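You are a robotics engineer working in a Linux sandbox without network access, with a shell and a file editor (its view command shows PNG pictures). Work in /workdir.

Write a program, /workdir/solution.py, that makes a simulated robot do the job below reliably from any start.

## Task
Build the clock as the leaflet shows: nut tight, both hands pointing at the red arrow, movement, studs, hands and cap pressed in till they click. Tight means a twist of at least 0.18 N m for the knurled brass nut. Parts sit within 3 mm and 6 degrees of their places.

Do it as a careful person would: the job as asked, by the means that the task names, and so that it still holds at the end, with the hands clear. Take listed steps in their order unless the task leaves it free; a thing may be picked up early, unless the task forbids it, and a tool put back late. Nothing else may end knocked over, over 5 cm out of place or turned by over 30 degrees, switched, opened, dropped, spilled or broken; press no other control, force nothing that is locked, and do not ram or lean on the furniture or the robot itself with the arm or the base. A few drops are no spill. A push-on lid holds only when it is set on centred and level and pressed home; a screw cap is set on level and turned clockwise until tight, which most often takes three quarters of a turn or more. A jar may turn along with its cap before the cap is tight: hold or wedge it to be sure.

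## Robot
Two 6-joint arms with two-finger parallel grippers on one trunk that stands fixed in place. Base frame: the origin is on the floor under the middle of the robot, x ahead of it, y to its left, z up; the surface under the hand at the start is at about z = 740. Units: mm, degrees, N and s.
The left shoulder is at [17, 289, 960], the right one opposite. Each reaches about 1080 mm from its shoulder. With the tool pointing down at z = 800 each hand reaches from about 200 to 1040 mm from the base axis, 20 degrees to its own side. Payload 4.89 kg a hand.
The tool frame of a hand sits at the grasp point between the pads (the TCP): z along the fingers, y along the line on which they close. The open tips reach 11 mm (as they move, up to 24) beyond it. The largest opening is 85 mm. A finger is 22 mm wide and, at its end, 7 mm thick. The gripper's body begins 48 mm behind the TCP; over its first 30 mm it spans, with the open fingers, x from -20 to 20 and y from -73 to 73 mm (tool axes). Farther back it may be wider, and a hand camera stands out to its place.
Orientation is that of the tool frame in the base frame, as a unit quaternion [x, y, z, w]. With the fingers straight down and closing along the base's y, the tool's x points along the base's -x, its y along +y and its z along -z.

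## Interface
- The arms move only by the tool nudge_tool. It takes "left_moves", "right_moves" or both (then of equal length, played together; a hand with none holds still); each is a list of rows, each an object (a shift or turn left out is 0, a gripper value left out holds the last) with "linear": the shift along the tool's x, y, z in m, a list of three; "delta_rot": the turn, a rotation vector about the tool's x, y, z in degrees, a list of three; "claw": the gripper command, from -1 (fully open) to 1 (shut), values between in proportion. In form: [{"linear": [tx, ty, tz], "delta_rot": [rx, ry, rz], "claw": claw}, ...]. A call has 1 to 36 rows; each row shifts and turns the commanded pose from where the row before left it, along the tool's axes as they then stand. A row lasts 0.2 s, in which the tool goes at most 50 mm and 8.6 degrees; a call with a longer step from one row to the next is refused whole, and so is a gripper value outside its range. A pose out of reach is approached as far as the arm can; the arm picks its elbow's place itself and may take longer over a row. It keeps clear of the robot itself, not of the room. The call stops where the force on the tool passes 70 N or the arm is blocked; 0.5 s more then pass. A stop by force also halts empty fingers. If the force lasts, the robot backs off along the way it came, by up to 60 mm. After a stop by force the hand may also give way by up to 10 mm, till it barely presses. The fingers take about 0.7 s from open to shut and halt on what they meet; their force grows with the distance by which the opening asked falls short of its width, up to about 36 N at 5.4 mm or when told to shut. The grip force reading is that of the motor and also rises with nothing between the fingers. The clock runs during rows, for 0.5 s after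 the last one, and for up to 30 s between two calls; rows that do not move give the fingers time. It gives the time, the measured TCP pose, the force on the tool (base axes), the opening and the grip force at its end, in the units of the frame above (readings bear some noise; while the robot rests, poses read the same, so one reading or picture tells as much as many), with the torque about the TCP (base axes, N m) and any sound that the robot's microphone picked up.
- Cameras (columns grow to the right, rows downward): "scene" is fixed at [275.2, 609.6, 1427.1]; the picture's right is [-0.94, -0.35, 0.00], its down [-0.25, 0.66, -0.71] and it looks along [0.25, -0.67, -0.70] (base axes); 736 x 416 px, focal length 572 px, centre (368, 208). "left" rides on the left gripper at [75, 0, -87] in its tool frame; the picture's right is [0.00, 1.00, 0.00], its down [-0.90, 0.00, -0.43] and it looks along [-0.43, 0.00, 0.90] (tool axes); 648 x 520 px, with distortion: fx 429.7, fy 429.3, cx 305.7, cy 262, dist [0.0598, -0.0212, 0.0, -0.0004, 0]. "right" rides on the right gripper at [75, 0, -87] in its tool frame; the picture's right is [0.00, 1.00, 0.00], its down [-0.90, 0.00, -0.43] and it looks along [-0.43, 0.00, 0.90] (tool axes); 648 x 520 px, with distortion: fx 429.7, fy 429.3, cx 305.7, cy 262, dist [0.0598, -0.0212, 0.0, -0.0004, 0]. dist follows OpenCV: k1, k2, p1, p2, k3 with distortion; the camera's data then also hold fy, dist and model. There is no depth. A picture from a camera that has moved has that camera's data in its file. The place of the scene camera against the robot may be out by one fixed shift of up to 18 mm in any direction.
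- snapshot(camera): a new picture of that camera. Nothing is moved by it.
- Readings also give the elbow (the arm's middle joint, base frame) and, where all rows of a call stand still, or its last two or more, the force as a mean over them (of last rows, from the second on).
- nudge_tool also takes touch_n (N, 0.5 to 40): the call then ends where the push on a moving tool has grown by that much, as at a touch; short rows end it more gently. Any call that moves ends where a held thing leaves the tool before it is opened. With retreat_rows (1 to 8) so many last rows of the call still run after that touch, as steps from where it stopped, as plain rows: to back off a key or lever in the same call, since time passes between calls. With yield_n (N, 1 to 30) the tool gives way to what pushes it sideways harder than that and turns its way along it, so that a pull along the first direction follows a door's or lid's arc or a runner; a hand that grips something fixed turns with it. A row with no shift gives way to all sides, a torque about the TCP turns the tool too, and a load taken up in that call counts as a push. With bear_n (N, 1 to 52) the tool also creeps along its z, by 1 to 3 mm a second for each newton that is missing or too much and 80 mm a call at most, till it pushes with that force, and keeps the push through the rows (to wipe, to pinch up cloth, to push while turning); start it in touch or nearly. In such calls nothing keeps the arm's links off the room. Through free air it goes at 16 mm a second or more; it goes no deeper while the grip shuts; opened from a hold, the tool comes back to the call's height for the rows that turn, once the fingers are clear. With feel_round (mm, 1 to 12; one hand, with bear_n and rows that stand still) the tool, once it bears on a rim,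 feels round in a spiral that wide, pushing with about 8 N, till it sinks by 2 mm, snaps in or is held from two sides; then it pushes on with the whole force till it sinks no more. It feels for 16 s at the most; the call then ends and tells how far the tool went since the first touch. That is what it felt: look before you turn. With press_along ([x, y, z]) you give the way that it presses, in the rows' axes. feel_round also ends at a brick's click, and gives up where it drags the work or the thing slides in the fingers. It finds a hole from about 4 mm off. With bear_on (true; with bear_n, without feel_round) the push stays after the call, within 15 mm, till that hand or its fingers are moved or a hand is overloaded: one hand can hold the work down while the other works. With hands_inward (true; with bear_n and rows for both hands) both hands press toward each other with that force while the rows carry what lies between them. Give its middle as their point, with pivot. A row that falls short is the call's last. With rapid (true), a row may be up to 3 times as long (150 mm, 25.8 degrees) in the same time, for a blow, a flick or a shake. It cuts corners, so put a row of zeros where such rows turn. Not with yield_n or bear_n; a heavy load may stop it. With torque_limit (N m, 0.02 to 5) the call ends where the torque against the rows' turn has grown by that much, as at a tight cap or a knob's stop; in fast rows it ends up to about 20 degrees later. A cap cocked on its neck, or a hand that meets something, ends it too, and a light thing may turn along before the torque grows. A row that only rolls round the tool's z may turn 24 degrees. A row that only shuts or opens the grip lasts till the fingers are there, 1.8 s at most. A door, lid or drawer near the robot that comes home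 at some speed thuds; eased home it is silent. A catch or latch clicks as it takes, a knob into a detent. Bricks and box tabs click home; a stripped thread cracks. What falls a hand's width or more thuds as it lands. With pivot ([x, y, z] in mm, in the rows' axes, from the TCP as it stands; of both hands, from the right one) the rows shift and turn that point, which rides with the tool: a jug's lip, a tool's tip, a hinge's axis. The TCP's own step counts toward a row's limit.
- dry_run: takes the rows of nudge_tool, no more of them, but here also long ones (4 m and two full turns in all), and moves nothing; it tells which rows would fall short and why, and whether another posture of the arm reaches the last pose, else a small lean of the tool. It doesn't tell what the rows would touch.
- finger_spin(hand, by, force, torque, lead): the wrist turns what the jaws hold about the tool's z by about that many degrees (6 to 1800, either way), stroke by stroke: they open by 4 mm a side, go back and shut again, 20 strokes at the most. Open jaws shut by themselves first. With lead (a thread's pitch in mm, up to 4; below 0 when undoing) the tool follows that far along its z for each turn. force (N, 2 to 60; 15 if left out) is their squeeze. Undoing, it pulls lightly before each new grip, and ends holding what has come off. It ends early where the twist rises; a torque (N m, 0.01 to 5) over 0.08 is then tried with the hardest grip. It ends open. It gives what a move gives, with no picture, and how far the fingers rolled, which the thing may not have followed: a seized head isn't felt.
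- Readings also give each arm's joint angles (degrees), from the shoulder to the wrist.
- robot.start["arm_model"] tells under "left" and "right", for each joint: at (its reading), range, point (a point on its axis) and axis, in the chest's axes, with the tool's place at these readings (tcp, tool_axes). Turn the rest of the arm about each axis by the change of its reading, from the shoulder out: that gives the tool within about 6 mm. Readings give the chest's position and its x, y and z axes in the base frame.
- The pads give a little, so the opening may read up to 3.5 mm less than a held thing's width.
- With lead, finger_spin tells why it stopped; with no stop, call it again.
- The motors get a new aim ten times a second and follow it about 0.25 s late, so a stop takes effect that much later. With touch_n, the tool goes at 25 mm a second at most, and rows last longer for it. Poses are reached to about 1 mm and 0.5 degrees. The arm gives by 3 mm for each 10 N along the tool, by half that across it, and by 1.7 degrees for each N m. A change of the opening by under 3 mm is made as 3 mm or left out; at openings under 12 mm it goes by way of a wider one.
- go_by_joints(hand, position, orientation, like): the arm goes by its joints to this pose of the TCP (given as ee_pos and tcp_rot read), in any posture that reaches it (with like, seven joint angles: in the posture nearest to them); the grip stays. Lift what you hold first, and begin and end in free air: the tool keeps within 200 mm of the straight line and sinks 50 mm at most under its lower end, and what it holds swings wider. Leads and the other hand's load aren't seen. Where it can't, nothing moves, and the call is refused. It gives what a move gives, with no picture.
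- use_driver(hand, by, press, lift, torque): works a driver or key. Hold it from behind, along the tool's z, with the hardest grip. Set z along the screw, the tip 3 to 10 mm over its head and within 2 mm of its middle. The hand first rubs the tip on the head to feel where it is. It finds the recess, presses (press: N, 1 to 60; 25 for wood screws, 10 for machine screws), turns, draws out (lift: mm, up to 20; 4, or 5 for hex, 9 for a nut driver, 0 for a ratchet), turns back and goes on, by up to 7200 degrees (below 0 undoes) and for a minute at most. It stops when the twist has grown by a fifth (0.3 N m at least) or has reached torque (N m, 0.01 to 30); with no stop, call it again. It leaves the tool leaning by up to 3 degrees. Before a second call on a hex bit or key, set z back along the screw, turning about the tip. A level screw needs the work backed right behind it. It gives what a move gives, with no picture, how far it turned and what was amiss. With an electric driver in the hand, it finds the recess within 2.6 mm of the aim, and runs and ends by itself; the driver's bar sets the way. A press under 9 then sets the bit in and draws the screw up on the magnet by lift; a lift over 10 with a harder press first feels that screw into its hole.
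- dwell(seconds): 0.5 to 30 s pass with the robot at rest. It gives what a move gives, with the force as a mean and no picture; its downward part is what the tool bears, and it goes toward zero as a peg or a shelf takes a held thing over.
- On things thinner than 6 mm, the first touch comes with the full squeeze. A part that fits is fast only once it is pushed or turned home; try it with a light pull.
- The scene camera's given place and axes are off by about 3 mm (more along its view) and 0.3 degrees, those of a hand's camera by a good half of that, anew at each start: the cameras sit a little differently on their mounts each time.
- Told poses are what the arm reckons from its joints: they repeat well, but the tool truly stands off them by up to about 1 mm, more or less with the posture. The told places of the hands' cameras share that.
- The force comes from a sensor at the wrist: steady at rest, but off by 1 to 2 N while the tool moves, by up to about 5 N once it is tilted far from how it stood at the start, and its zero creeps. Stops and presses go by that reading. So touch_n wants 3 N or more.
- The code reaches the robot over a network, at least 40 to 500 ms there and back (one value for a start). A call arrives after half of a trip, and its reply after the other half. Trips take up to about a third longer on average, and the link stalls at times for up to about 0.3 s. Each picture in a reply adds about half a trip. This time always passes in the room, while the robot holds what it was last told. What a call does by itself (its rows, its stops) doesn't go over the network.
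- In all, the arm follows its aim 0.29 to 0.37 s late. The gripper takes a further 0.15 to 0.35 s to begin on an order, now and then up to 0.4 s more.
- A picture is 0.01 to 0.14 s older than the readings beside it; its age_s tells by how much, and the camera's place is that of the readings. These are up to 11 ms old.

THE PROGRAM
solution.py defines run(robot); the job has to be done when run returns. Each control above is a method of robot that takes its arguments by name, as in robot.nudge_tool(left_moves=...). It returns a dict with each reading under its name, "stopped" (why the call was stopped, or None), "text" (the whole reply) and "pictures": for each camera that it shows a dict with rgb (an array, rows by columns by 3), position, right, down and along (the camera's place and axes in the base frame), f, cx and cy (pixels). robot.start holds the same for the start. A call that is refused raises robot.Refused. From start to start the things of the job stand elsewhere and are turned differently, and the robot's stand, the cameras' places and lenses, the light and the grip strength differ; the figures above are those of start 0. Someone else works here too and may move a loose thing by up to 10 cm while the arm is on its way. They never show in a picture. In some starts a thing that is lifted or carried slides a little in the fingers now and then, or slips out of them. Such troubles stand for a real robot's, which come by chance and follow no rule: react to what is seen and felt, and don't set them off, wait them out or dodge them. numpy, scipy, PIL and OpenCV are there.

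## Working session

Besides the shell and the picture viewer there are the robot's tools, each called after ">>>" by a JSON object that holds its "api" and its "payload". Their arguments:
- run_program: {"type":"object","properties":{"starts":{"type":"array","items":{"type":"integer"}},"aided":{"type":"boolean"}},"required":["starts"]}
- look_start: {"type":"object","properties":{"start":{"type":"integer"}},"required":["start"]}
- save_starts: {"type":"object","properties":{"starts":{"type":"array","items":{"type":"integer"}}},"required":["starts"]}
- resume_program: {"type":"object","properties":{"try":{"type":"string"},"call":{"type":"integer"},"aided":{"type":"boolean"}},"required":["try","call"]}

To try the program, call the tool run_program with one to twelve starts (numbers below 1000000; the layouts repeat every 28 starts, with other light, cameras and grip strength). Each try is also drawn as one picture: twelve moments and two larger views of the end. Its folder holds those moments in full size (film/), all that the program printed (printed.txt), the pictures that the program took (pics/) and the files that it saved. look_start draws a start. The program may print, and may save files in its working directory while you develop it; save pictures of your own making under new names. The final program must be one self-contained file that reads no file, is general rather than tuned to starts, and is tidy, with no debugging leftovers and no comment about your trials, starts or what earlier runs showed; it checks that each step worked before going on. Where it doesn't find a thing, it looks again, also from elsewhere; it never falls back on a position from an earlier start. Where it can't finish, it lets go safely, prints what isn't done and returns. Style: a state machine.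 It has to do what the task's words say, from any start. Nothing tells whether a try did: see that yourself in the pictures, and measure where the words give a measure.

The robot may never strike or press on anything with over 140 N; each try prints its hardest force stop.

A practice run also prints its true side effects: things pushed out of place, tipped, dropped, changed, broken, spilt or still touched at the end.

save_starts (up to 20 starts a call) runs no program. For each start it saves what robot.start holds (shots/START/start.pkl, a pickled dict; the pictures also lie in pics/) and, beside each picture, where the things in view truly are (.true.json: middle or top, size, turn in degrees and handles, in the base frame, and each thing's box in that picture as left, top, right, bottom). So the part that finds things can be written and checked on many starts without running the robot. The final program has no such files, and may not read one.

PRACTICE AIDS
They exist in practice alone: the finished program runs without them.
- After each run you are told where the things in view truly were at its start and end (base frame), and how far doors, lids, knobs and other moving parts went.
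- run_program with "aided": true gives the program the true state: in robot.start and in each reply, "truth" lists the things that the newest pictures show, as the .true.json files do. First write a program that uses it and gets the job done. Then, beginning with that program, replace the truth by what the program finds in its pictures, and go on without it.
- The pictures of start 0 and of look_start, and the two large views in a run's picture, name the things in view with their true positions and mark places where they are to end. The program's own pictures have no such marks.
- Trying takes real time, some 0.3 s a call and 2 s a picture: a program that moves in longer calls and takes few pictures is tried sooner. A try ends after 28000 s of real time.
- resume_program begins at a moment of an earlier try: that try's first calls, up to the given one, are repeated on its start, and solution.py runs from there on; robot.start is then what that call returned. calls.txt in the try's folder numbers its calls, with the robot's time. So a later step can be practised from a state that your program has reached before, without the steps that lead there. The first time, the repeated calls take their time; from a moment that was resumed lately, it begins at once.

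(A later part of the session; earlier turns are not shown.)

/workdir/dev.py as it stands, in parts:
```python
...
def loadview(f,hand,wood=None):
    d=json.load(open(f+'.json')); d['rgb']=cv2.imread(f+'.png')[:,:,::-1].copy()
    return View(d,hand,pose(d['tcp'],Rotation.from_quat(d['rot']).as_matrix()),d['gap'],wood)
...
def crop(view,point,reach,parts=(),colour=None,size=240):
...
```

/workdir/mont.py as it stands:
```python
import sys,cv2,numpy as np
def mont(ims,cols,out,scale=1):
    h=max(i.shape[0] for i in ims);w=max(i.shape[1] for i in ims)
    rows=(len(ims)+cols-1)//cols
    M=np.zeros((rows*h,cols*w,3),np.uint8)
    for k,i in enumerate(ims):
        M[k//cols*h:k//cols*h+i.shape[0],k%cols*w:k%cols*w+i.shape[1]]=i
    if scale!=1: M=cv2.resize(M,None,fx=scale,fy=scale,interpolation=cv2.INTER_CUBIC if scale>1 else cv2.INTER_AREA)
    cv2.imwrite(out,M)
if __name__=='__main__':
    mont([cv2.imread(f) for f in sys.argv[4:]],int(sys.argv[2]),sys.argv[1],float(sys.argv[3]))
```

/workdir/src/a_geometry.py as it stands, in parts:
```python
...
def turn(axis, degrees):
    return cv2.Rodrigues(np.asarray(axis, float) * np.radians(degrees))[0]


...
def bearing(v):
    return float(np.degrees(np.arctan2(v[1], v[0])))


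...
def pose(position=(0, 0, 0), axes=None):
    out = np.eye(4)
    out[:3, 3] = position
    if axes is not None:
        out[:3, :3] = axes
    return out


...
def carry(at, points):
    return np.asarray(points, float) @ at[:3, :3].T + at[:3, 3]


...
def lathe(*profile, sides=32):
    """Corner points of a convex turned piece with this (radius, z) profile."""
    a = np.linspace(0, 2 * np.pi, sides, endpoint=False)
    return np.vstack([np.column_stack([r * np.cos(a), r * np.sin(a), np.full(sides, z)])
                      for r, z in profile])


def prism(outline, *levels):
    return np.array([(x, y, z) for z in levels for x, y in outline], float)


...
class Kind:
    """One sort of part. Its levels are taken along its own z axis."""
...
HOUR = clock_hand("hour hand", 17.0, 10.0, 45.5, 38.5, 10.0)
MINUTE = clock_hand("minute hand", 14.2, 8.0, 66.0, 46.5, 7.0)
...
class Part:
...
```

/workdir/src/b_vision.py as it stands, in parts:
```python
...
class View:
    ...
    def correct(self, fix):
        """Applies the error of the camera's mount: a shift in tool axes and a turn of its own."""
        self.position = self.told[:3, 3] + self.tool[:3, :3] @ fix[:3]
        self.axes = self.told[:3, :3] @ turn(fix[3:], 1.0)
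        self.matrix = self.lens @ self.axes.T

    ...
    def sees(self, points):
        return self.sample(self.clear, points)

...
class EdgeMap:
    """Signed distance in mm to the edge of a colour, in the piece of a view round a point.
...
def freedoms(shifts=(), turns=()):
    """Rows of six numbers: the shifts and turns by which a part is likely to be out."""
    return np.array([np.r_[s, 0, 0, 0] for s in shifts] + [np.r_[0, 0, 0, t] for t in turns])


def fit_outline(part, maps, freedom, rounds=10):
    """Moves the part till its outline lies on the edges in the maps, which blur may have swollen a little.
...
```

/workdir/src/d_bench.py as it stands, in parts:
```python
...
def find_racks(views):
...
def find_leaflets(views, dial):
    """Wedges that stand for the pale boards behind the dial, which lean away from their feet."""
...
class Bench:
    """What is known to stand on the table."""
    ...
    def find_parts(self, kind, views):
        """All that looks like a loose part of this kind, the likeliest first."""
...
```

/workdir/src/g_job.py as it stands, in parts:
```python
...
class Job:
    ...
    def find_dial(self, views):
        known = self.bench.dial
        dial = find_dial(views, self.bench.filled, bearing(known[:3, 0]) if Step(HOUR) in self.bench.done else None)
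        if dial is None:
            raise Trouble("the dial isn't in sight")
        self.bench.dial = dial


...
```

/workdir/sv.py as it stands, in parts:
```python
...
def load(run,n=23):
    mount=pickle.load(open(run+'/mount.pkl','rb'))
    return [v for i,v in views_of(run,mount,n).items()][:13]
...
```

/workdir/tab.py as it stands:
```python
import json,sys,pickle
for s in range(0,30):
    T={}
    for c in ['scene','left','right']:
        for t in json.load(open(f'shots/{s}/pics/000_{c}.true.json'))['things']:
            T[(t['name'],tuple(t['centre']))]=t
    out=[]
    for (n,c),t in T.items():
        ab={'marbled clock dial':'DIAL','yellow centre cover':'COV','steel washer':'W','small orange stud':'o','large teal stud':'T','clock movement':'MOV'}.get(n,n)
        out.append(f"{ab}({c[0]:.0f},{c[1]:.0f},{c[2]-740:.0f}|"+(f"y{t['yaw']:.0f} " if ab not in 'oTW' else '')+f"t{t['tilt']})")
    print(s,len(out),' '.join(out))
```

```bash
cd /workdir; ls exp runs; cat exp/common.py; cat exp/e3.py exp/e4.py | head -220; python3 tab.py 2>/dev/null | head -40
```

```text
exp:
common.py
e1.py
e2.py
e3.py
e4.py
s1.py

runs:
002_start1
004_start0
005_start0
006_start1
006_start10
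006_start11
006_start12
006_start2
006_start3
006_start4
006_start5
006_start6
006_start7
006_start8
006_start9
007_start0
008_start0
008_start1
008_start12
008_start4
009_start0
010_start7
011_start7
012_start7
013_start7
014_start7
015_start7
016_start7
017_start7
018_start7
019_start7
020_start7
021_start7
022_start0
022_start16
022_start23
022_start27


def extra(reply):
    return [l for l in reply['text'].split('\n') if not l.startswith(('left_','right_','chest','time_s','left j','right j'))]
def rep(rig,hand,tag):
    r=rig.readings
    print(tag,'t=%.1f'%r['time_s'],np.array(r[hand+'_ee_pos']),'F',rig.force(hand),'T',np.array(r[hand+'_torque']),'gap',rig.gap(hand),'gf',r[hand+'_grasp_force'],[l.split('; the comm')[0][-75:] for l in extra(r)])
def camera_at(point,yaw,lean,dist):
    ax=tool_axes(yaw,lean)
    along=ax@np.array([-0.43,0,0.903])
    return pose(np.array(point,float)-dist*along-ax@CAMERA_PLACE,ax)
def calibrate(rig,hand,centre):
    top=np.array([centre[0],centre[1],756.])
    vs=[]
    for yaw,lean,d in [(-50,0,250),(50,0,250),(0,20,220)]:
        rig.travel({hand:camera_at(top,yaw,lean,d)},900); vs.append(rig.snapshot(hand))
    D=find_dial(vs); fix=mount_error(D,vs); rig.mount[hand]=fix
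    for v in vs: v.correct(fix)
    D=refine_dial(D,vs); print('cal',hand,fix,D[:3,3],bearing(D[:3,0])); return D
def look(rig,hand,kind,place,yaw=0):
    vs=[]
    place=np.array(place,float)
    for lean,d in [(-22,190),(8,190)]:
        rig.travel({hand:camera_at(place,yaw,lean,d)},830); vs.append(rig.snapshot(hand))
    p=fit_part(kind,place,vs); print('look',kind.name,p.middle,p.axis,'%.1f %.2f'%(bearing(p.pose[:3,0]),p.misfit)); return p
def park(rig,hand): rig.travel({hand:pose([430,SIDE[hand]*430,1000],tool_axes(0))},950)
def save(rig,hand,name):
    v=rig.snapshot(hand); cv2.imwrite(name+'.png',np.uint8(v.rgb)[:,:,::-1]); return v
def pick(rig,h,p,tipz,yaw,width=None,extra_gap=12,force=0):
    width=width or p.kind.width
    g=pose(carry(p.pose,Z*tipz)+Z*tip_reach(width),tool_axes(yaw))
    rig.travel({h:shifted(g,40*Z)},850,{h:width+extra_gap}); rig.slide(h,g,10,touch_n=8); rep(rig,h,'down')
    rig.grip(h,force); rep(rig,h,'grip')
    held=inverse(rig.tool(h))@pose(p.pose[:3,3],turn(Z,bearing(p.pose[:3,0])))
    rig.slide(h,shifted(g,50*Z),20); rep(rig,h,'lift'); save(rig,h,'held_'+p.kind.name.replace(' ','_'))
    return held
def run(robot):
    rig=Rig(robot)
    for h in HANDS: rig.snapshot(h)
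    park(rig,'left'); DR=calibrate(rig,'right',(695,-23)); park(rig,'right'); DL=calibrate(rig,'left',(695,-23))
    h='left'
    p=look(rig,h,MOVEMENT,(764,149,748))
    dy=wrapped(bearing(DL[:3,0])-bearing(p.pose[:3,0])); yaw=-dy/2
    held=pick(rig,h,p,18,yaw,9,20)
    seat=DL@inverse(held); print('seat',seat[:3,3])
    rig.travel({h:shifted(seat,20*Z)},850); save(rig,h,'hover_mov')
    rig.follow({h:[rig.aim[h]]*3},bear_n=30,feel_round=3); rep(rig,h,'feel')
    rig.follow({h:[rig.aim[h]]*5},bear_n=30); rep(rig,h,'bear')
    rig.grip(h,30); rep(rig,h,'open'); rig.slide(h,shifted(seat,60*Z)); save(rig,h,'after_mov')
    def side(h,name):
        rig.travel({h:camera_at((695,-23,775),0,-24,160)},860,{h:85}); save(rig,h,name+'_top')
        rig.travel({h:camera_at((695,-23,785),0,45,190)@pose((0,0,0),turn(X,0))},860,{h:85}); save(rig,h,name)
    side(h,'side_mov')
    p=look(rig,h,COVER,(778,255,745))
    held=pick(rig,h,p,2.5,0)
    seat=pose(DL[:3,3]+17*Z,p.pose[:3,:3])@inverse(held); print('seat',seat[:3,3])
    rig.travel({h:shifted(seat,70*Z)},860); save(rig,h,'hover_cov')
    rig.slide(h,shifted(seat,-3*Z),5,touch_n=5); rep(rig,h,'touch')
    rig.grip(h,70); rep(rig,h,'open'); rig.slide(h,shifted(seat,70*Z)); save(rig,h,'after_cov')
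    side(h,'side_cov')
    park(rig,h); h='right'
    p=look(rig,h,WASHER,(784,-287,758.5))
    p.pose[2,3]=757
    held=pick(rig,h,p,-3,0)
    seat=pose(DR[:3,3]+30*Z,p.pose[:3,:3])@inverse(held); print('seat',seat[:3,3])
    rig.travel({h:shifted(seat,60*Z)},860); save(rig,h,'hover_was')
    rig.slide(h,shifted(seat,-3*Z),5,touch_n=5); rep(rig,h,'touch')
    rig.grip(h,36); rep(rig,h,'open'); rig.slide(h,shifted(seat,70*Z)); save(rig,h,'after_was')
    side(h,'side_was')
    p=look(rig,h,NUT,(790,-378,744))
    p.pose[2,3]=740
    held=pick(rig,h,p,1.2,0)
    if rig.gap(h)<5:
        rig.grip(h,85); p=look(rig,h,NUT,(790,-378,744)); p.pose[2,3]=740; held=pick(rig,h,p,1.2,0)
        assert rig.gap(h)>5
    c=(pose(DR[:3,3]+30*Z,p.pose[:3,:3])@inverse(held))[:3,3]; print('seat',c)
    y0=25
    seat=pose(c,tool_axes(y0+156))
    rig.travel({h:shifted(seat,60*Z)},860); v=save(rig,h,'hover_nut')
    rig.slide(h,shifted(seat,-3*Z),5,touch_n=4); rep(rig,h,'touch'); save(rig,h,'on_nut')
    a=rig.aim[h]; z=a[2,3]; assert z<810
    for i in range(6):
        a=pose((c[0],c[1],z),tool_axes(y0+156))
        rig.follow({h:[a@pose((0,0,2.0),np.eye(3))]*2+[a@pose((0,0,2.0+0.1*(k+1)),turn(Z,24*(k+1))) for k in range(13)]},torque_limit=0.15); rep(rig,h,'turn'); print(rig.angles(h))
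        if rig.readings['stopped']: break
        z=rig.tool(h)[2,3] if i<5 else 796.5
        a=pose((c[0],c[1],z),tool_axes(y0-156))
        rig.follow({h:[a]*4+[a@pose(axes=turn(Z,-24*(k+1))) for k in range(13)]},{h:38}); rep(rig,h,'back'); save(rig,h,f'spin{i}')
        rig.grip(h,0); rep(rig,h,'grip'); assert rig.gap(h)>25
    a=rig.aim[h]
    rig.follow({h:[a@pose((0,0,2.0),np.eye(3))]*2+[a@pose((0,0,2.0+0.03*(k+1)),turn(Z,9*(k+1))) for k in range(34)]},torque_limit=0.08); rep(rig,h,'turn'); print(rig.angles(h))
    rig.grip(h,38); a=pose((c[0],c[1],795),tool_axes(y0-130)); rig.slide(h,a)
    rig.follow({h:[a@pose(axes=turn(Z,-24*(k+1))) for k in range(11)]}); rig.grip(h,0)
    for i in range(40):
        rig.call('nudge_tool',right_moves=[{'delta_rot':[0,0,6]},{},{}]); print('q6',rig.angles(h)[5],'T',rig.readings['right_torque'][2],'F',rig.force(h)[2],rig.tool(h)[2,3],extra(rig.readings)[:2])
        if rig.readings['right_torque'][2]>0.36: break
    rig.grip(h,40)
    rig.forget_aim(h); rig.slide(h,shifted(rig.aim[h],70*Z)); v=save(rig,h,'after_nut')
    for kind,place,zz in [(HOUR,(770,-185,759),40),(MINUTE,(780,-230,759),47),(CAP,(693,-394,746),51)]:
        p=look(rig,h,kind,place)
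        if kind is CAP:
            p.pose[2,3]=740; held=pick(rig,h,p,2,0)
        else:
            yaw=bearing(p.pose[:3,0])
            g=pose(p.pose[:3,3]*(1,1,0)+Z*(756+tip_reach(kind.width+10)),tool_axes(yaw))
            rig.travel({h:shifted(g,15*Z)},850,{h:kind.width+10}); rig.slide(h,shifted(g,-4*Z),1.5,touch_n=3); rep(rig,h,'down')
            rig.slide(h,shifted(rig.tool(h),1*Z)); rig.grip(h,0); rep(rig,h,'grip')
            held=inverse(rig.tool(h))@pose(p.pose[:3,3]*(1,1,0)+756*Z,p.pose[:3,:3])
            rig.slide(h,shifted(g,50*Z),20); rep(rig,h,'lift'); save(rig,h,'held_'+kind.name[:3])
        if kind is CAP: p.pose=pose((691,-393,740)); held=inverse(pose((691,-393,764.5),tool_axes(0)))@p.pose
        seat=pose(DR[:3,3]+zz*Z,DR[:3,:3] if kind is not CAP else p.pose[:3,:3])@inverse(held)
        rig.travel({h:shifted(seat,50*Z)},860); v=save(rig,h,'hover_'+kind.name[:3]); DR=refine_dial(DR,[v]); print(DR[:3,3])
        seat=pose(DR[:3,3]+zz*Z,DR[:3,:3] if kind is not CAP else p.pose[:3,:3])@inverse(held); print('seat',seat[:3,3])
        rig.slide(h,shifted(seat,23*Z),15); v=save(rig,h,'near_'+kind.name[:3])
        rig.slide(h,shifted(seat,-3*Z),2,touch_n=4); rep(rig,h,'touch')
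        rig.follow({h:[rig.aim[h]]*3},bear_n=25,feel_round=2); rep(rig,h,'feel'); save(rig,h,'on_'+kind.name[:3])
        rig.grip(h,kind.width+12); rig.slide(h,shifted(seat,60*Z))
        side(h,'side_'+kind.name[:3])
    rig.travel({h:pose(DR[:3,3]+Z*110,tool_axes(0))},860,{h:0})
    rig.slide(h,pose(DR[:3,3]+Z*80,tool_axes(0)),2,touch_n=4); rep(rig,h,'touch')
    rig.follow({h:[rig.aim[h]]*5},bear_n=30); rep(rig,h,'bear')
    rig.slide(h,pose(DR[:3,3]+Z*130,tool_axes(0))); rig.grip(h,60)
    # does a snapped hand turn?
    yaw=bearing(DR[:3,0])
    g=pose(DR[:3,3]*(1,1,0)+Z*(779.5+24.2),tool_axes(yaw+4))
    rig.travel({h:shifted(g,50*Z)},860,{h:30}); rig.forget_aim(h); rig.slide(h,g,5,touch_n=4); rep(rig,h,'down'); rig.grip(h,0); rep(rig,h,'grip')
    for i in range(3):
        rig.call('nudge_tool',right_moves=[{'delta_rot':[0,0,2]}]*3); rep(rig,h,'turn')
    rig.grip(h,30); rig.forget_aim(h); rig.slide(h,shifted(g,60*Z)); side(h,'turned')
def run(robot):
    rig=Rig(robot)
    for h in HANDS: rig.snapshot(h)
    park(rig,'left'); DR=calibrate(rig,'right',(695,-23)); park(rig,'right'); DL=calibrate(rig,'left',(695,-23))
    h='left'
    p=look(rig,h,MOVEMENT,(764,149,748))
    dy=wrapped(bearing(DL[:3,0])-bearing(p.pose[:3,0])); yaw=-dy/2
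    held=pick(rig,h,p,18,yaw,9,20)
    seat=DL@inverse(held); print('seat',seat[:3,3])
    rig.travel({h:shifted(seat,20*Z)},850); save(rig,h,'hover_mov')
    rig.follow({h:[rig.aim[h]]*3},bear_n=30,feel_round=3); rep(rig,h,'feel')
    rig.follow({h:[rig.aim[h]]*5},bear_n=30); rep(rig,h,'bear')
    rig.grip(h,30); rep(rig,h,'open'); rig.slide(h,shifted(seat,60*Z)); save(rig,h,'after_mov')
    def side(h,name):
        rig.travel({h:camera_at((695,-23,775),0,-24,160)},860,{h:85}); save(rig,h,name+'_top')
        rig.travel({h:camera_at((695,-23,785),0,45,190)@pose((0,0,0),turn(X,0))},860,{h:85}); save(rig,h,name)
    side(h,'side_mov')
    p=look(rig,h,COVER,(778,255,745))
    held=pick(rig,h,p,2.5,0)
    seat=pose(DL[:3,3]+17*Z,p.pose[:3,:3])@inverse(held); print('seat',seat[:3,3])
    rig.travel({h:shifted(seat,70*Z)},860); save(rig,h,'hover_cov')
    rig.slide(h,shifted(seat,-3*Z),5,touch_n=5); rep(rig,h,'touch')
    rig.grip(h,70); rep(rig,h,'open'); rig.slide(h,shifted(seat,70*Z)); save(rig,h,'after_cov')
    side(h,'side_cov')
    park(rig,h); h='right'
    p=look(rig,h,WASHER,(784,-287,758.5))
    p.pose[2,3]=757
    held=pick(rig,h,p,-3,0)
    seat=pose(DR[:3,3]+30*Z,p.pose[:3,:3])@inverse(held); print('seat',seat[:3,3])
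    rig.travel({h:shifted(seat,60*Z)},860); save(rig,h,'hover_was')
    rig.slide(h,shifted(seat,-3*Z),5,touch_n=5); rep(rig,h,'touch')
    rig.grip(h,36); rep(rig,h,'open'); rig.slide(h,shifted(seat,70*Z)); save(rig,h,'after_was')
    side(h,'side_was')
    p=look(rig,h,NUT,(790,-378,744))
    p.pose[2,3]=740
    held=pick(rig,h,p,1.2,0)
    if rig.gap(h)<5:
        rig.grip(h,85); p=look(rig,h,NUT,(790,-378,744)); p.pose[2,3]=740; held=pick(rig,h,p,1.2,0)
        assert rig.gap(h)>5
    c=(pose(DR[:3,3]+30*Z,p.pose[:3,:3])@inverse(held))[:3,3]; print('seat',c)
    y0=25
    seat=pose(c,tool_axes(y0+156))
    rig.travel({h:shifted(seat,60*Z)},860); v=save(rig,h,'hover_nut')
    rig.slide(h,shifted(seat,-3*Z),5,touch_n=4); rep(rig,h,'touch'); save(rig,h,'on_nut')
    a=rig.aim[h]; z=a[2,3]; assert z<810
    for i in range(6):
        a=pose((c[0],c[1],z),tool_axes(y0+156))
        rig.follow({h:[a@pose((0,0,2.0),np.eye(3))]*2+[a@pose((0,0,2.0+0.1*(k+1)),turn(Z,24*(k+1))) for k in range(13)]},torque_limit=0.15); rep(rig,h,'turn'); print(rig.angles(h))
        if rig.readings['stopped']: break
        z=rig.tool(h)[2,3] if i<5 else 796.5
        a=pose((c[0],c[1],z),tool_axes(y0-156))
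        rig.follow({h:[a]*4+[a@pose(axes=turn(Z,-24*(k+1))) for k in range(13)]},{h:38}); rep(rig,h,'back'); save(rig,h,f'spin{i}')
        rig.grip(h,0); rep(rig,h,'grip'); assert rig.gap(h)>25
    a=rig.aim[h]
    rig.follow({h:[a@pose((0,0,2.0),np.eye(3))]*2+[a@pose((0,0,2.0+0.03*(k+1)),turn(Z,9*(k+1))) for k in range(34)]},torque_limit=0.08); rep(rig,h,'turn'); print(rig.angles(h))
    rig.grip(h,38); a=pose((c[0],c[1],795),tool_axes(y0-130)); rig.slide(h,a)
    rig.follow({h:[a@pose(axes=turn(Z,-24*(k+1))) for k in range(11)]}); rig.grip(h,0)
    def tr(tag):
        t=rig.call('snapshot',camera=h)['truth']
        print(tag,'q6',rig.angles(h)[5],'T',rig.readings['right_torque'][2],'F',rig.force(h)[2],rig.tool(h)[2,3],rig.gap(h),rig.readings['right_grasp_force'],[(x['name'][:8],x['centre'],x['yaw']) for x in t if x['name'][:4] in ('knur','marb','yell')])
    tr('start')
    for lim,rate in ((0.15,2),(0.19,2),(0.22,2),(0.25,2),(0.28,2),(0.32,2),(0.25,8),(0.3,8),(0.35,8)):
        r=rig.call('nudge_tool',right_moves=[{'delta_rot':[0,0,rate]}]*(15 if rate<3 else 5),torque_limit=lim); tr('lim %.2f %d %s'%(lim,rate,str(r['stopped'])[:17]))
        rig.grip(h,34); rig.grip(h,0)
    rig.grip(h,38); rig.forget_aim(h); a=rig.aim[h]
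    rig.follow({h:[a@pose(axes=turn(Z,-24*(k+1))) for k in range(6)]})
    for t in (0.25,0.3,0.4):
        r=rig.call('finger_spin',hand=h,by=90,force=60,torque=t); print(extra(r)); tr('spin')
0 16 DIAL(656,-22,8|y179 t0) COV(690,269,5|y112 t0) W(709,-291,18|t0) o(473,234,8|t92) T(454,76,10|t0) o(496,138,8|t92) o(558,288,8|t92) o(625,186,8|t92) T(583,138,20|t0) o(436,-141,10|t180) o(541,-220,20|t0) T(488,-285,10|t0) T(583,-178,20|t0) o(583,-220,20|t0) o(616,-259,8|t92) MOV(723,139,18|y-15 t90)
1 16 DIAL(572,23,8|y-90 t0) COV(402,67,5|y-56 t0) W(675,-215,18|t0) o(488,303,8|t92) T(401,192,10|t0) o(362,120,8|t92) o(619,260,8|t92) o(583,230,20|t0) T(679,161,10|t0) o(474,-132,8|t92) o(542,-167,20|t0) T(481,-302,10|t0) T(576,-118,20|t0) o(583,-160,20|t0) o(590,-201,20|t0) MOV(773,185,26|y-69 t0)
2 16 DIAL(702,-34,8|y-85 t0) COV(442,274,5|y109 t0) W(714,-294,18|t0) o(480,251,8|t92) T(481,118,20|t0) o(449,48,8|t92) o(634,196,8|t92) o(521,106,20|t0) T(619,145,10|t0) o(495,-177,8|t92) o(541,-220,20|t0) T(579,-319,10|t0) T(583,-178,20|t0) o(618,-245,8|t92) o(583,-262,20|t0) MOV(760,190,18|y66 t90)
3 16 DIAL(768,24,8|y-85 t0) COV(908,386,5|y-36 t0) W(830,-276,18|t0) o(614,303,8|t92) T(691,230,20|t0) o(657,177,8|t92) o(733,272,20|t0) o(768,258,8|t92) T(733,188,20|t0) o(624,-78,8|t92) o(601,-154,8|t92) T(586,-208,10|t0) T(725,-116,20|t0) o(727,-158,20|t0) o(734,-249,10|t180) MOV(857,204,18|y-30 t90)
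4 16 DIAL(634,36,8|y-86 t0) COV(738,285,5|y-94 t0) W(685,-234,18|t0) o(551,318,8|t92) T(496,264,20|t0) o(498,155,8|t92) o(712,293,18|t92) o(568,232,8|t92) T(633,219,10|t0) o(539,-115,8|t92) o(487,-191,8|t92) T(562,-281,10|t0) T(598,-144,20|t0) o(598,-186,20|t0) o(599,-228,20|t0) MOV(716,199,18|y0 t90)
5 16 DIAL(486,-8,8|y-84 t0) COV(761,210,5|y-36 t0) W(751,-242,18|t0) o(563,272,8|t92) T(528,203,10|t0) o(591,138,20|t0) o(686,289,8|t92) o(633,180,20|t0) T(798,8,10|t0) o(554,-160,8|t92) o(556,-224,8|t92) T(480,-176,10|t0) T(691,-53,10|t0) o(665,-216,10|t180) o(672,-304,10|t180) MOV(633,9,18|y53 t90)
6 16 DIAL(777,19,8|y171 t0) COV(476,245,5|y-22 t0) W(804,-270,18|t0) o(661,250,20|t0) T(510,76,10|t0) o(671,167,20|t0) o(702,255,20|t0) o(743,220,8|t92) T(713,172,20|t0) o(604,-115,8|t92) o(641,-170,20|t0) T(462,-225,10|t0) T(683,-128,20|t0) o(683,-170,20|t0) o(710,-264,8|t92) MOV(827,206,18|y60 t90)
7 16 DIAL(695,-23,8|y19 t0) COV(778,255,5|y-178 t0) W(784,-287,18|t0) o(645,276,8|t92) T(548,133,10|t0) o(596,147,8|t92) o(676,240,20|t0) o(675,198,20|t0) T(674,156,20|t0) o(588,-174,8|t92) o(607,-231,8|t92) T(566,-321,10|t0) T(683,-178,20|t0) o(683,-220,20|t0) o(659,-341,10|t180) MOV(764,149,26|y-67 t0)
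8 16 DIAL(670,23,8|y-175 t0) COV(842,22,5|y-39 t0) W(875,-219,18|t0) o(607,302,8|t92) T(633,226,20|t0) o(632,184,20|t0) o(755,322,8|t92) o(788,239,8|t92) T(800,194,10|t0) o(617,-122,8|t92) o(612,-165,8|t92) T(690,-203,20|t0) T(774,-116,10|t92) o(733,-162,20|t0) o(771,-250,10|t180) MOV(849,113,18|y115 t90)
9 16 DIAL(741,36,8|y86 t0) COV(774,321,5|y-81 t0) W(776,-227,18|t0) o(629,272,20|t0) T(630,230,20|t0) o(570,194,8|t92) o(752,313,18|t92) o(720,226,8|t92) T(755,181,10|t0) o(595,-116,8|t92) o(599,-190,8|t92) T(589,-241,10|t0) T(694,-109,20|t0) o(693,-151,20|t0) o(705,-269,10|t180) MOV(818,205,18|y-88 t90)
10 16 DIAL(605,32,8|y-92 t0) COV(755,88,5|y177 t0) W(722,-244,18|t0) o(487,323,8|t92) T(398,175,10|t0) o(455,190,8|t92) o(629,294,8|t92) o(583,230,20|t0) T(583,188,20|t0) o(492,-99,8|t92) o(485,-142,10|t180) T(453,-104,10|t0) T(583,-93,10|t0) o(613,-180,8|t92) o(613,-261,8|t92) MOV(679,178,18|y139 t90)
11 16 DIAL(589,-16,8|y85 t0) COV(750,37,5|y-139 t0) W(788,-293,18|t0) o(525,207,8|t92) T(589,187,20|t0) o(526,156,8|t92) o(658,297,8|t92) o(663,199,8|t92) T(640,156,20|t0) o(600,-167,8|t92) o(522,-232,10|t180) T(567,-298,19|t6) T(666,-186,10|t92) o(670,-226,8|t92) o(666,-279,10|t180) MOV(733,191,26|y-85 t0)
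12 16 DIAL(660,-23,8|y-88 t0) COV(706,233,5|y-9 t0) W(713,-314,18|t0) o(486,239,8|t92) T(541,180,20|t0) o(473,137,8|t92) o(635,239,8|t92) o(641,195,8|t92) T(583,138,20|t0) o(484,-197,8|t92) o(546,-228,20|t0) T(456,-331,10|t0) T(592,-191,20|t0) o(588,-233,20|t0) o(597,-316,8|t92) MOV(670,124,18|y-132 t90)
13 16 DIAL(804,-40,8|y179 t0) COV(802,235,5|y134 t0) W(785,-330,18|t0) o(639,280,8|t92) T(517,108,10|t0) o(588,141,8|t92) o(668,259,8|t92) o(722,168,8|t92) T(683,138,20|t0) o(572,-188,10|t180) o(625,-263,20|t0) T(535,-151,10|t0) T(661,-77,10|t0) o(667,-262,20|t0) o(668,-304,20|t0) MOV(654,24,18|y-46 t90)
14 16 DIAL(705,39,8|y-171 t0) COV(815,272,5|y-115 t0) W(727,-260,18|t0) o(592,328,8|t92) T(496,191,10|t0) o(498,150,8|t92) o(668,268,8|t92) o(633,230,20|t0) T(633,188,20|t0) o(602,-145,20|t0) o(500,-191,8|t92) T(493,-136,10|t0) T(644,-144,20|t0) o(644,-186,20|t0) o(645,-228,20|t0) MOV(706,211,18|y-155 t90)
15 16 DIAL(577,47,8|y0 t0) COV(800,314,5|y-6 t0) W(810,-223,18|t0) o(587,320,7|t58) T(590,236,20|t0) o(598,195,20|t0) o(607,350,8|t92) o(631,244,20|t0) T(639,203,20|t0) o(561,-88,8|t92) o(591,-170,20|t0) T(478,-205,10|t0) T(633,-128,20|t0) o(633,-170,20|t0) o(642,-251,8|t92) MOV(799,171,18|y-22 t90)
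16 16 DIAL(834,-37,8|y-96 t0) COV(837,180,5|y30 t0) W(856,-288,18|t0) o(603,217,8|t92) T(606,171,10|t0) o(645,28,8|t92) o(715,272,20|t0) o(732,233,20|t0) T(749,195,20|t0) o(637,-128,8|t92) o(609,-235,8|t92) T(656,-251,10|t92) T(737,-181,20|t0) o(737,-223,20|t0) o(690,-362,10|t180) MOV(733,107,26|y-71 t0)
17 16 DIAL(765,-34,8|y-177 t0) COV(542,20,5|y84 t0) W(827,-311,18|t0) o(634,231,20|t0) T(475,123,10|t0) o(606,115,8|t92) o(676,231,20|t0) o(710,210,8|t92) T(675,147,20|t0) o(490,-64,8|t92) o(570,-247,8|t92) T(647,-184,10|t0) T(565,-72,20|t0) o(602,-117,8|t92) o(569,-156,20|t0) MOV(741,123,18|y72 t90)
18 16 DIAL(605,48,8|y-90 t0) COV(834,308,5|y143 t0) W(765,-232,18|t0) o(562,350,8|t92) T(464,250,10|t0) o(524,200,8|t92) o(682,330,8|t92) o(687,226,8|t92) T(633,188,20|t0) o(547,-75,10|t180) o(529,-177,10|t180) T(608,-263,20|t0) T(661,-94,10|t0) o(644,-215,20|t0) o(650,-257,20|t0) MOV(764,101,18|y-176 t90)
19 16 DIAL(673,25,8|y-89 t0) COV(752,271,5|y-32 t0) W(738,-219,18|t0) o(574,317,8|t92) T(431,159,10|t0) o(588,184,20|t0) o(664,255,8|t92) o(667,214,8|t92) T(630,184,20|t0) o(533,-74,8|t92) o(540,-148,10|t180) T(368,-82,10|t0) T(672,-125,10|t92) o(633,-170,20|t0) o(633,-212,20|t0) MOV(729,182,18|y-174 t90)
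20 16 DIAL(794,26,8|y81 t0) COV(691,359,5|y111 t0) W(835,-233,18|t0) o(653,322,8|t92) T(552,267,10|t0) o(640,208,8|t92) o(752,312,8|t92) o(732,223,20|t0) T(733,181,20|t0) o(618,-112,8|t92) o(653,-155,10|t180) T(615,-231,10|t0) T(733,-128,20|t0) o(733,-170,20|t0) o(733,-212,20|t0) MOV(839,215,18|y134 t90)
21 16 DIAL(722,22,8|y-102 t0) COV(515,97,5|y-20 t0) W(754,-235,18|t0) o(530,322,8|t92) T(579,220,20|t0) o(524,159,8|t92) o(648,309,8|t92) o(621,219,20|t0) T(683,183,10|t180) o(507,-75,8|t92) o(501,-153,10|t180) T(530,-275,10|t0) T(653,-162,20|t0) o(650,-204,20|t0) o(636,-291,10|t180) MOV(793,232,18|y25 t90)
22 16 DIAL(692,15,8|y-86 t0) COV(538,205,5|y-159 t0) W(764,-259,18|t0) o(615,313,8|t92) T(627,203,20|t0) o(541,137,8|t92) o(660,253,20|t0) o(704,235,7|t58) T(676,170,20|t0) o(538,-99,8|t92) o(558,-157,8|t92) T(591,-212,20|t0) T(672,-120,10|t92) o(633,-170,20|t0) o(674,-234,10|t180) MOV(777,246,18|y-85 t90)
23 16 DIAL(471,45,8|y-6 t0) COV(708,292,5|y-177 t0) W(741,-205,18|t0) o(530,302,8|t92) T(552,250,10|t92) o(506,211,8|t92) o(638,333,8|t92) o(673,233,8|t92) T(633,188,20|t0) o(514,-122,8|t92) o(547,-153,10|t180) T(462,-168,10|t0) T(634,-137,20|t0) o(634,-179,20|t0) o(666,-225,10|t180) MOV(780,47,18|y64 t90)
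24 16 DIAL(697,-66,8|y-91 t0) COV(649,247,5|y-150 t0) W(694,-381,18|t0) o(463,180,8|t92) T(464,139,10|t180) o(479,34,8|t92) o(562,179,20|t0) o(564,137,20|t0) T(567,95,20|t0) o(471,-200,8|t92) o(532,-292,20|t0) T(446,-322,10|t0) T(571,-247,20|t0) o(573,-289,20|t0) o(564,-367,8|t92) MOV(688,96,18|y-175 t90)
25 16 DIAL(626,-38,8|y93 t0) COV(815,-22,5|y-91 t0) W(798,-252,18|t0) o(597,256,8|t92) T(593,167,20|t0) o(593,94,8|t92) o(660,236,8|t92) o(754,213,8|t92) T(706,127,10|t0) o(641,-178,20|t0) o(594,-198,8|t92) T(531,-270,10|t0) T(683,-178,20|t0) o(719,-236,8|t92) o(706,-294,10|t180) MOV(780,147,18|y74 t90)
26 16 DIAL(616,-55,8|y3 t0) COV(681,229,5|y-142 t0) W(784,-280,18|t0) o(616,261,8|t92) T(520,140,20|t0) o(532,100,20|t0) o(643,201,8|t92) o(684,136,8|t92) T(735,113,10|t0) o(532,-199,8|t92) o(520,-246,8|t92) T(583,-314,20|t0) T(628,-231,20|t0) o(661,-311,8|t92) o(625,-315,20|t0) MOV(764,-48,18|y-110 t90)
27 16 DIAL(816,-75,8|y92 t0) COV(839,243,5|y-139 t0) W(849,-321,18|t0) o(650,235,8|t92) T(686,168,20|t0) o(644,-2,8|t92) o(724,213,20|t0) o(728,172,20|t0) T(621,-45,10|t0) o(600,-210,8|t92) o(645,-249,8|t92) T(569,-333,10|t0) T(741,-227,20|t0) o(740,-269,20|t0) o(700,-348,10|t180) MOV(856,96,18|y157 t90)
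28 16 DIAL(656,-22,8|y179 t0) COV(690,269,5|y112 t0) W(709,-290,18|t0) o(473,234,8|t92) T(454,76,10|t0) o(496,138,8|t92) o(558,288,8|t92) o(625,186,8|t92) T(583,138,20|t0) o(436,-141,10|t180) o(541,-220,20|t0) T(489,-285,10|t0) T(583,-178,20|t0) o(583,-220,20|t0) o(616,-259,8|t92) MOV(723,139,18|y-15 t90)
29 16 DIAL(572,23,8|y-90 t0) COV(402,67,5|y-56 t0) W(675,-215,18|t0) o(488,303,8|t92) T(401,192,10|t0) o(362,120,8|t92) o(619,260,8|t92) o(583,230,20|t0) T(679,161,10|t0) o(474,-132,8|t92) o(542,-167,20|t0) T(481,-302,10|t0) T(576,-118,20|t0) o(583,-160,20|t0) o(590,-201,20|t0) MOV(773,185,26|y-69 t0)
```

View /workdir/start0/pics/000_scene.png

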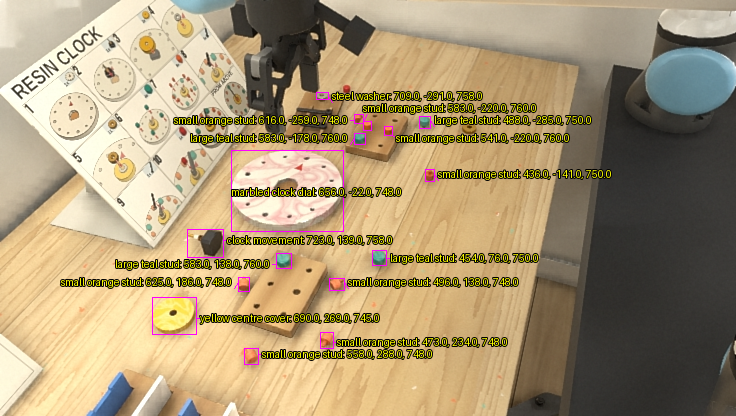

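```bash
cd /workdir; python3 sv.py 022_start0; python3 - <<'E'
from sv import *
vs=load('runs/022_start0')
ims=[]
for v in vs:
    p=np.array([720,-215,759.])
    if v.sees(p[None])[0]: ims.append(crop(v,p,100,colour='dark',size=400))
mont(ims,3,'v/m.png')
E
```

```text
start 0 t 10.9 racks [([562.0, 180.0], 90), ([562.0, -219.0], 90)] rest [ 700. -240.] leaf [[[830.0, -249.0], [797.0, 177.0]], [[1047.0, 180.0], [1054.0, 405.0]], [[1053.0, -420.0], [1050.0, -246.0]], [[803.0, 402.0], [803.0, 549.0]]]
   19 cov(690,269,5 t0 m0.09 d1) mov(723,138,18 t90 m0.25 d1) tea(583,138,27 t180 m0.08 d7 WRONG t0) tea(488,-285,10 t0 m0.09 d0) tea(582,-177,28 t180 m0.13 d8 WRONG t0) tea(454,75,10 t0 m0.21 d1) ora(473,233,8 t92 m0.04 d1) ora(557,289,8 t92 m0.06 d2) ora(540,-220,28 t180 m0.06 d8 WRONG t0) ora(624,187,8 t92 m0.06 d2) ora(498,138,8 t92 m0.07 d2) ora(582,-219,28 t180 m0.07 d8 WRONG t0) ora(436,-141,10 t180 m0.12 d0) ora(615,-258,8 t92 m0.13 d2) cap(678,-348,6 t0 m0.10) nut(403,-306,4 t0 m0.02) hou(682,-193,19 t0 m0.15) min(666,437,3 t0 m0.17) was(709,-290,19 t0 m0.06 d1)
```

View /workdir/v/m.png

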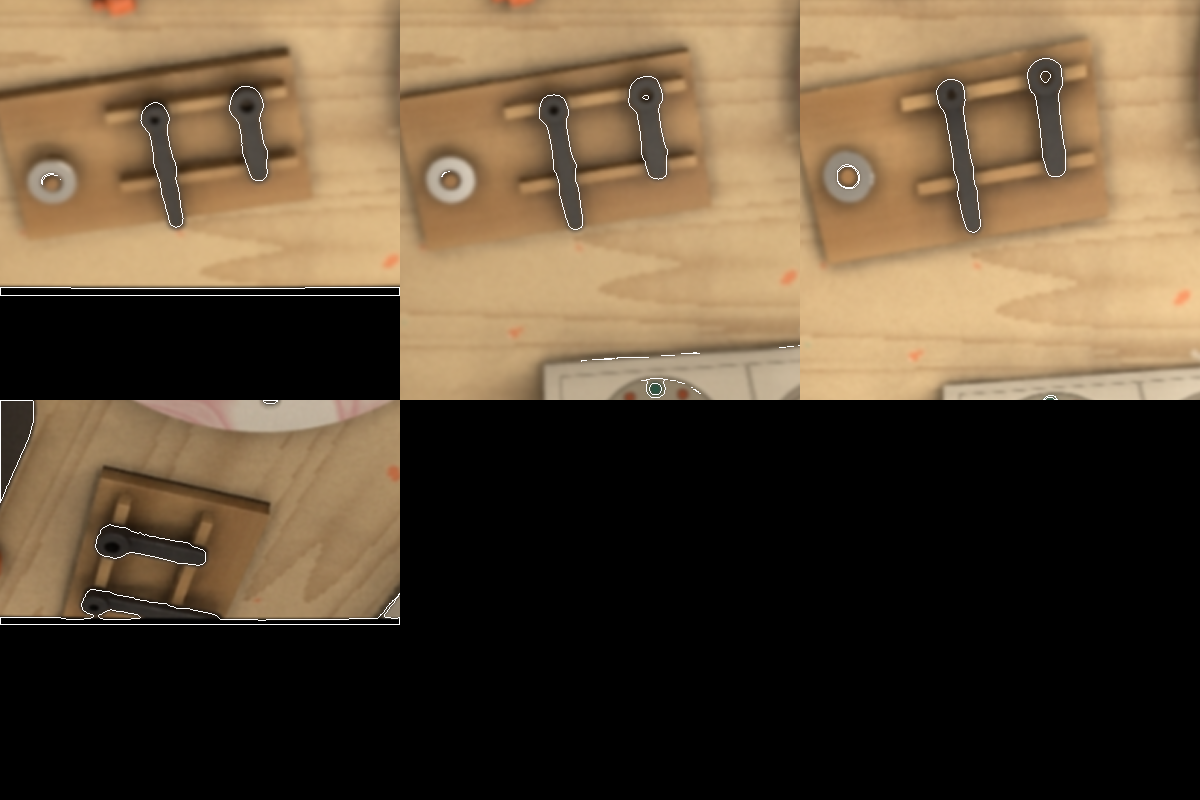

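```bash
cd /workdir; cat > t.py <<'E'
from sv import *
vs=load('runs/022_start0')
b=Bench(); b.dial=find_dial(vs[-6:]); b.racks=find_racks(vs); b.leaflets=find_leaflets(vs,b.dial)
ims=[]
for kind in (HOUR,MINUTE):
    for p in b.find_parts(kind,vs):
        print(kind.name,p.pose[:3,3],bearing(p.pose[:3,0]),p.misfit)
        for v in vs:
            if v.sees(p.points).all(): ims.append(crop(v,carry(p.pose,25*X),50,[p],colour='dark',size=300))
mont(ims,5,'v/m.png')
E
python3 t.py; ls runs/020_start7 runs/019_start7 runs/005_start0
```

```text
hour hand [ 664.04 -194.75  755.87] 9.411417090571032 0.14977225130459423
minute hand [666.14 407.65 740.  ] 90.17113662433152 0.17333565503603635
minute hand [ 672.01 -239.01  755.9 ] 10.254060593539963 0.17509963826095498
runs/005_start0:
calls.txt
cov.json
cov.png
dial0.json
dial0.png
dial1.json
dial1.png
dial2.json
dial2.png
film
film.png
h0.json
h0.png
h1.json
h1.png
h2.json
h2.png
mov0.json
mov0.png
mov1.json
mov1.png
mov2.json
mov2.png
mov3.json
mov3.png
pics
printed.txt
r0.json
r0.png
rack.json
rack.png
s3.json
s3.png
solution.py
st0.json
st0.png
st1.json
st1.png
st2.json
st2.png
w0.json
w0.png
w1.json
w1.png

runs/019_start7:
after_cov.png
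after_mov.png
after_was.png
calls.txt
film
film.png
held_cover.png
held_movement.png
held_nut.png
held_washer.png
hover_cov.png
hover_mov.png
hover_nut.png
hover_was.png
log.pkl
notes.txt
on_nut.png
pics
printed.txt
side_cov.png
side_cov_top.png
side_mov.png
side_mov_top.png
side_was.png
side_was_top.png
solution.py
spin0.png
spin1.png
spin2.png
spin3.png
spin4.png
spin5.png

runs/020_start7:
after_cov.png
after_mov.png
after_was.png
calls.txt
film
film.png
held_cover.png
held_movement.png
held_nut.png
held_washer.png
hover_cov.png
hover_mov.png
hover_nut.png
hover_was.png
log.pkl
notes.txt
on_nut.png
pics
printed.txt
side_cov.png
side_cov_top.png
side_mov.png
side_mov_top.png
side_was.png
side_was_top.png
solution.py
spin0.png
spin1.png
spin2.png
spin3.png
spin4.png
spin5.png
```

View /workdir/v/m.png

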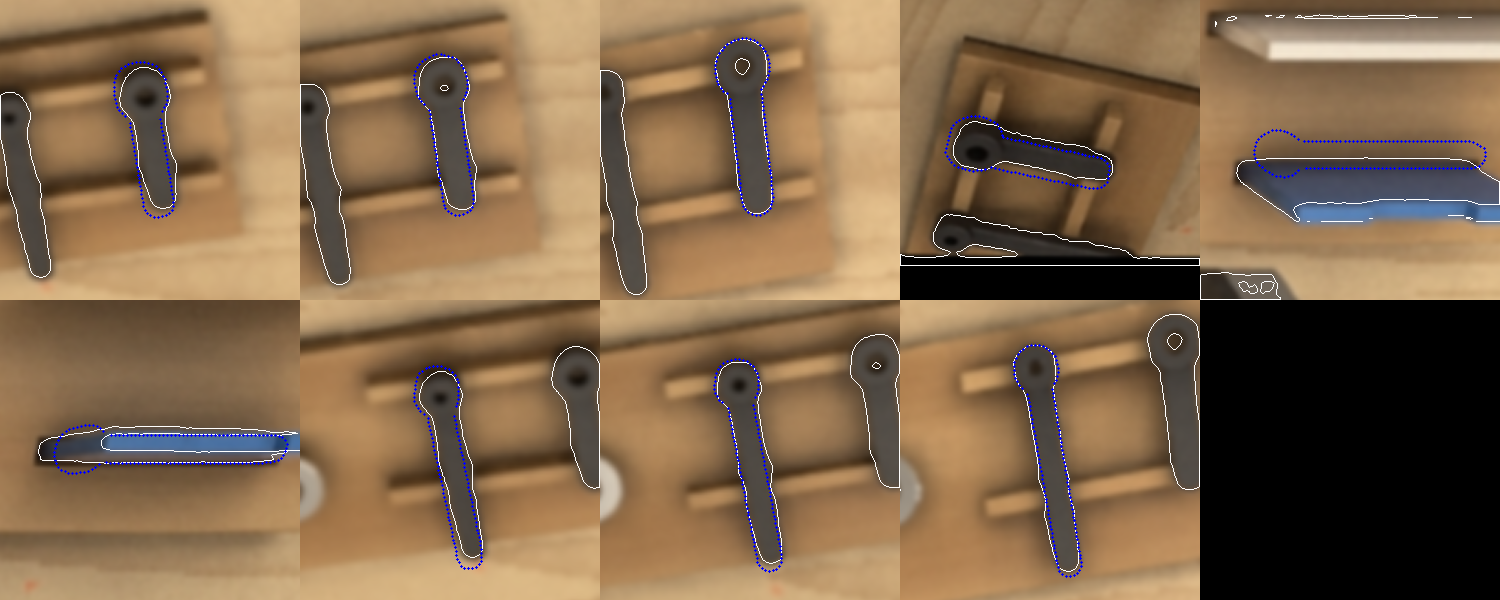

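```bash
cd /workdir; ls runs/*/*hou*.png runs/*/*min*.png | head -40; python3 mont.py v/m.png 3 0.8 runs/005_start0/h0.png runs/005_start0/h1.png runs/005_start0/h2.png runs/005_start0/mov0.png runs/005_start0/mov1.png runs/005_start0/mov2.png
```

```text
runs/016_start7/held_hou.png
runs/017_start7/held_hou.png
runs/017_start7/held_min.png
runs/017_start7/hover_hou.png
runs/017_start7/hover_min.png
runs/017_start7/near_hou.png
runs/017_start7/near_min.png
runs/017_start7/on_hou.png
runs/017_start7/on_min.png
runs/017_start7/side_hou.png
runs/017_start7/side_hou_top.png
runs/017_start7/side_min.png
runs/017_start7/side_min_top.png
runs/021_start7/held_hou.png
runs/021_start7/held_min.png
runs/021_start7/hover_hou.png
runs/021_start7/hover_min.png
runs/021_start7/near_hou.png
runs/021_start7/near_min.png
runs/021_start7/on_hou.png
runs/021_start7/on_min.png
runs/021_start7/side_hou.png
runs/021_start7/side_hou_top.png
runs/021_start7/side_min.png
runs/021_start7/side_min_top.png
```

View /workdir/v/m.png

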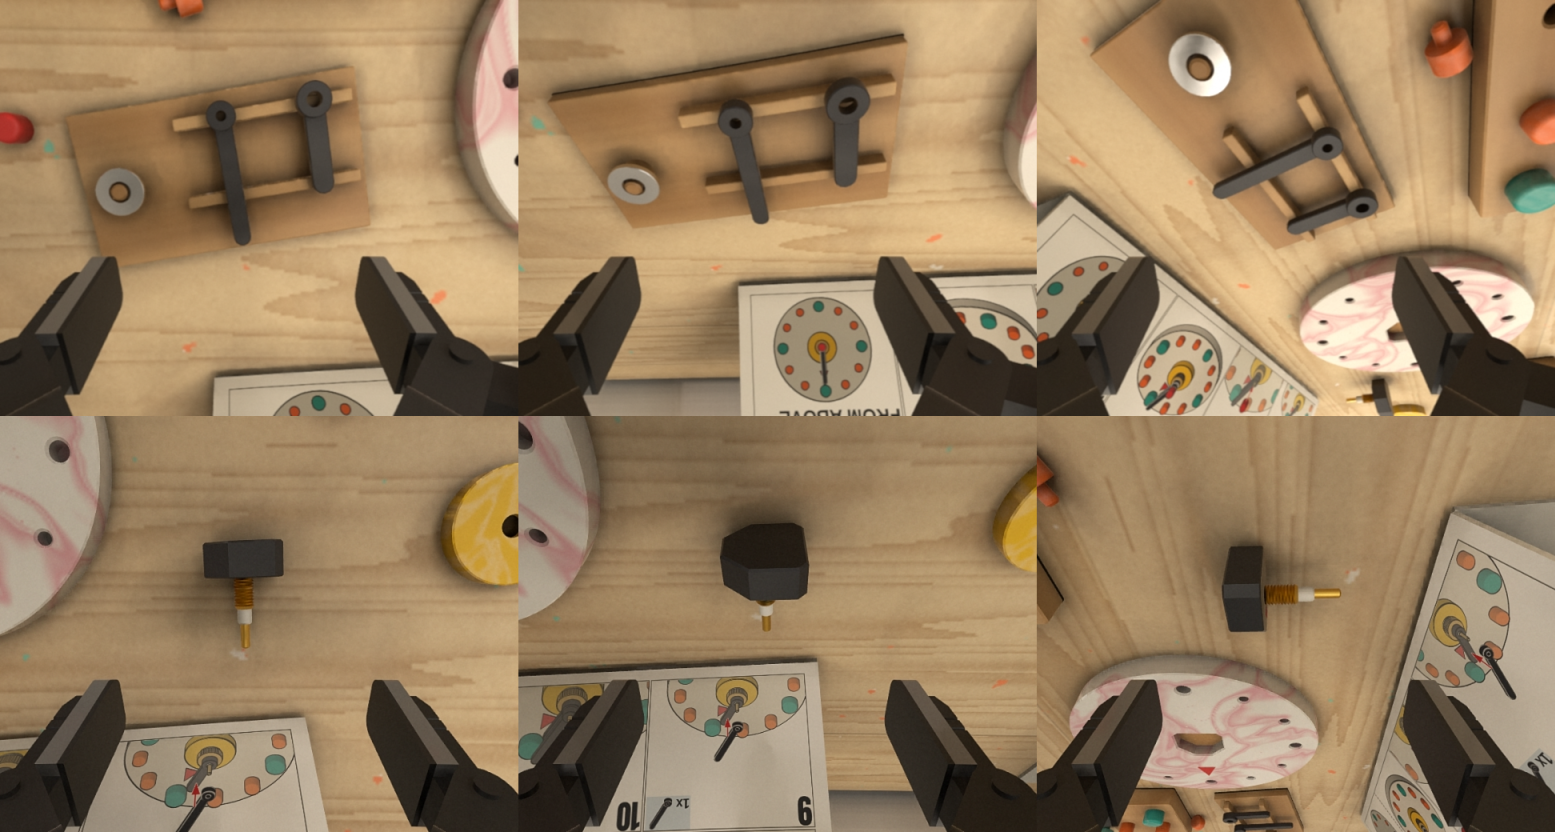

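```bash
cd /workdir; cat runs/005_start0/h0.json | head -c 700; echo; cat > t.py <<'E'
from sv import *
mount=pickle.load(open('runs/022_start0/mount.pkl','rb')); print(mount)
vs=[]
for n in ('h0','h1','h2'):
    v=loadview('runs/005_start0/'+n,'right'); v.correct(mount['right']); vs.append(v)
ims=[]
for name,w,bl,ln,at in (('h',17,10,45.5,(664,-194.75)),('m',14.2,8,66,(672,-239))):
    res=[]
    for z0,z1,hb in [(3,7,0),(0,4,0),(0,3,0),(2,5,0),(1,4,0),(0,5,0),(2,4,0),(3,5,0),(3,6,0)]:
        tip = [(ln - bl / 2 + bl / 2 * np.cos(a), bl / 2 * np.sin(a)) for a in np.linspace(-np.pi / 2, np.pi / 2, 9)]
        k=Kind(name,'dark',(lathe((w/2,hb),(w/2,7),sides=24),prism([(0,bl/2),(0,-bl/2)]+tip,z0,z1)),w,(1,),0,0,keyed=True)
        p=Part(k,pose((*at,756),turn(Z,9.5)))
        maps=[EdgeMap(v,k,p.middle) for v in vs]
        f=fit_outline(p,maps,freedoms(3*np.eye(3),[5*Z]))
        print(name,z0,z1,f.pose[:3,3],'%.3f'%f.misfit); res.append(f)
    f=min(res,key=lambda f:f.misfit)
    ims+=[crop(v,carry(f.pose,ln*0.4*X),45,[f],size=500) for v in vs]
mont(ims,3,'v/m.png')
E
python3 t.py
```

```text
{"position": [685.5, -229.3, 928.9], "right": [-0.0019, 1.0, -0.0022], "down": [0.9838, 0.0023, 0.1795], "along": [0.1795, -0.0018, -0.9838], "f": 429.7, "cx": 305.7, "cy": 262.0, "fy": 429.3, "dist": [0.0598, -0.0212, 0.0, -0.0004, 0.0], "model": "radial", "age_s": 0.09, "tcp": [735.8, -229.3, 825.7], "rot": [0.0, 0.991, -0.002, -0.133], "gap": 85.3}
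{'left': array([-0.74, -1.42,  0.67,  0.12,  0.22, -0.12]), 'right': array([-0.06,  0.65, -4.15,  0.09,  0.37, -0.23])}
h 3 7 [ 664.03 -195.04  755.05] 0.219
h 0 4 [ 664.2  -195.11  756.28] 0.183
h 0 3 [ 664.2  -195.17  757.19] 0.176
h 2 5 [ 664.1  -195.08  755.57] 0.158
h 1 4 [ 664.17 -195.11  756.34] 0.165
h 0 5 [ 664.13 -195.01  755.43] 0.190
h 2 4 [ 664.22 -195.14  756.04] 0.154
h 3 5 [ 664.15 -195.06  755.26] 0.153
h 3 6 [ 664.06 -195.01  755.02] 0.172
m 3 7 [ 671.87 -239.48  754.56] 0.185
m 0 4 [ 671.84 -239.43  756.92] 0.156
m 0 3 [ 671.93 -239.41  757.5 ] 0.143
m 2 5 [ 671.94 -239.48  755.76] 0.134
m 1 4 [ 671.92 -239.46  756.58] 0.136
m 0 5 [ 671.8  -239.46  756.19] 0.183
m 2 4 [ 672.05 -239.5   756.16] 0.132
m 3 5 [ 672.01 -239.49  755.34] 0.134
m 3 6 [ 671.9  -239.48  754.92] 0.150
```

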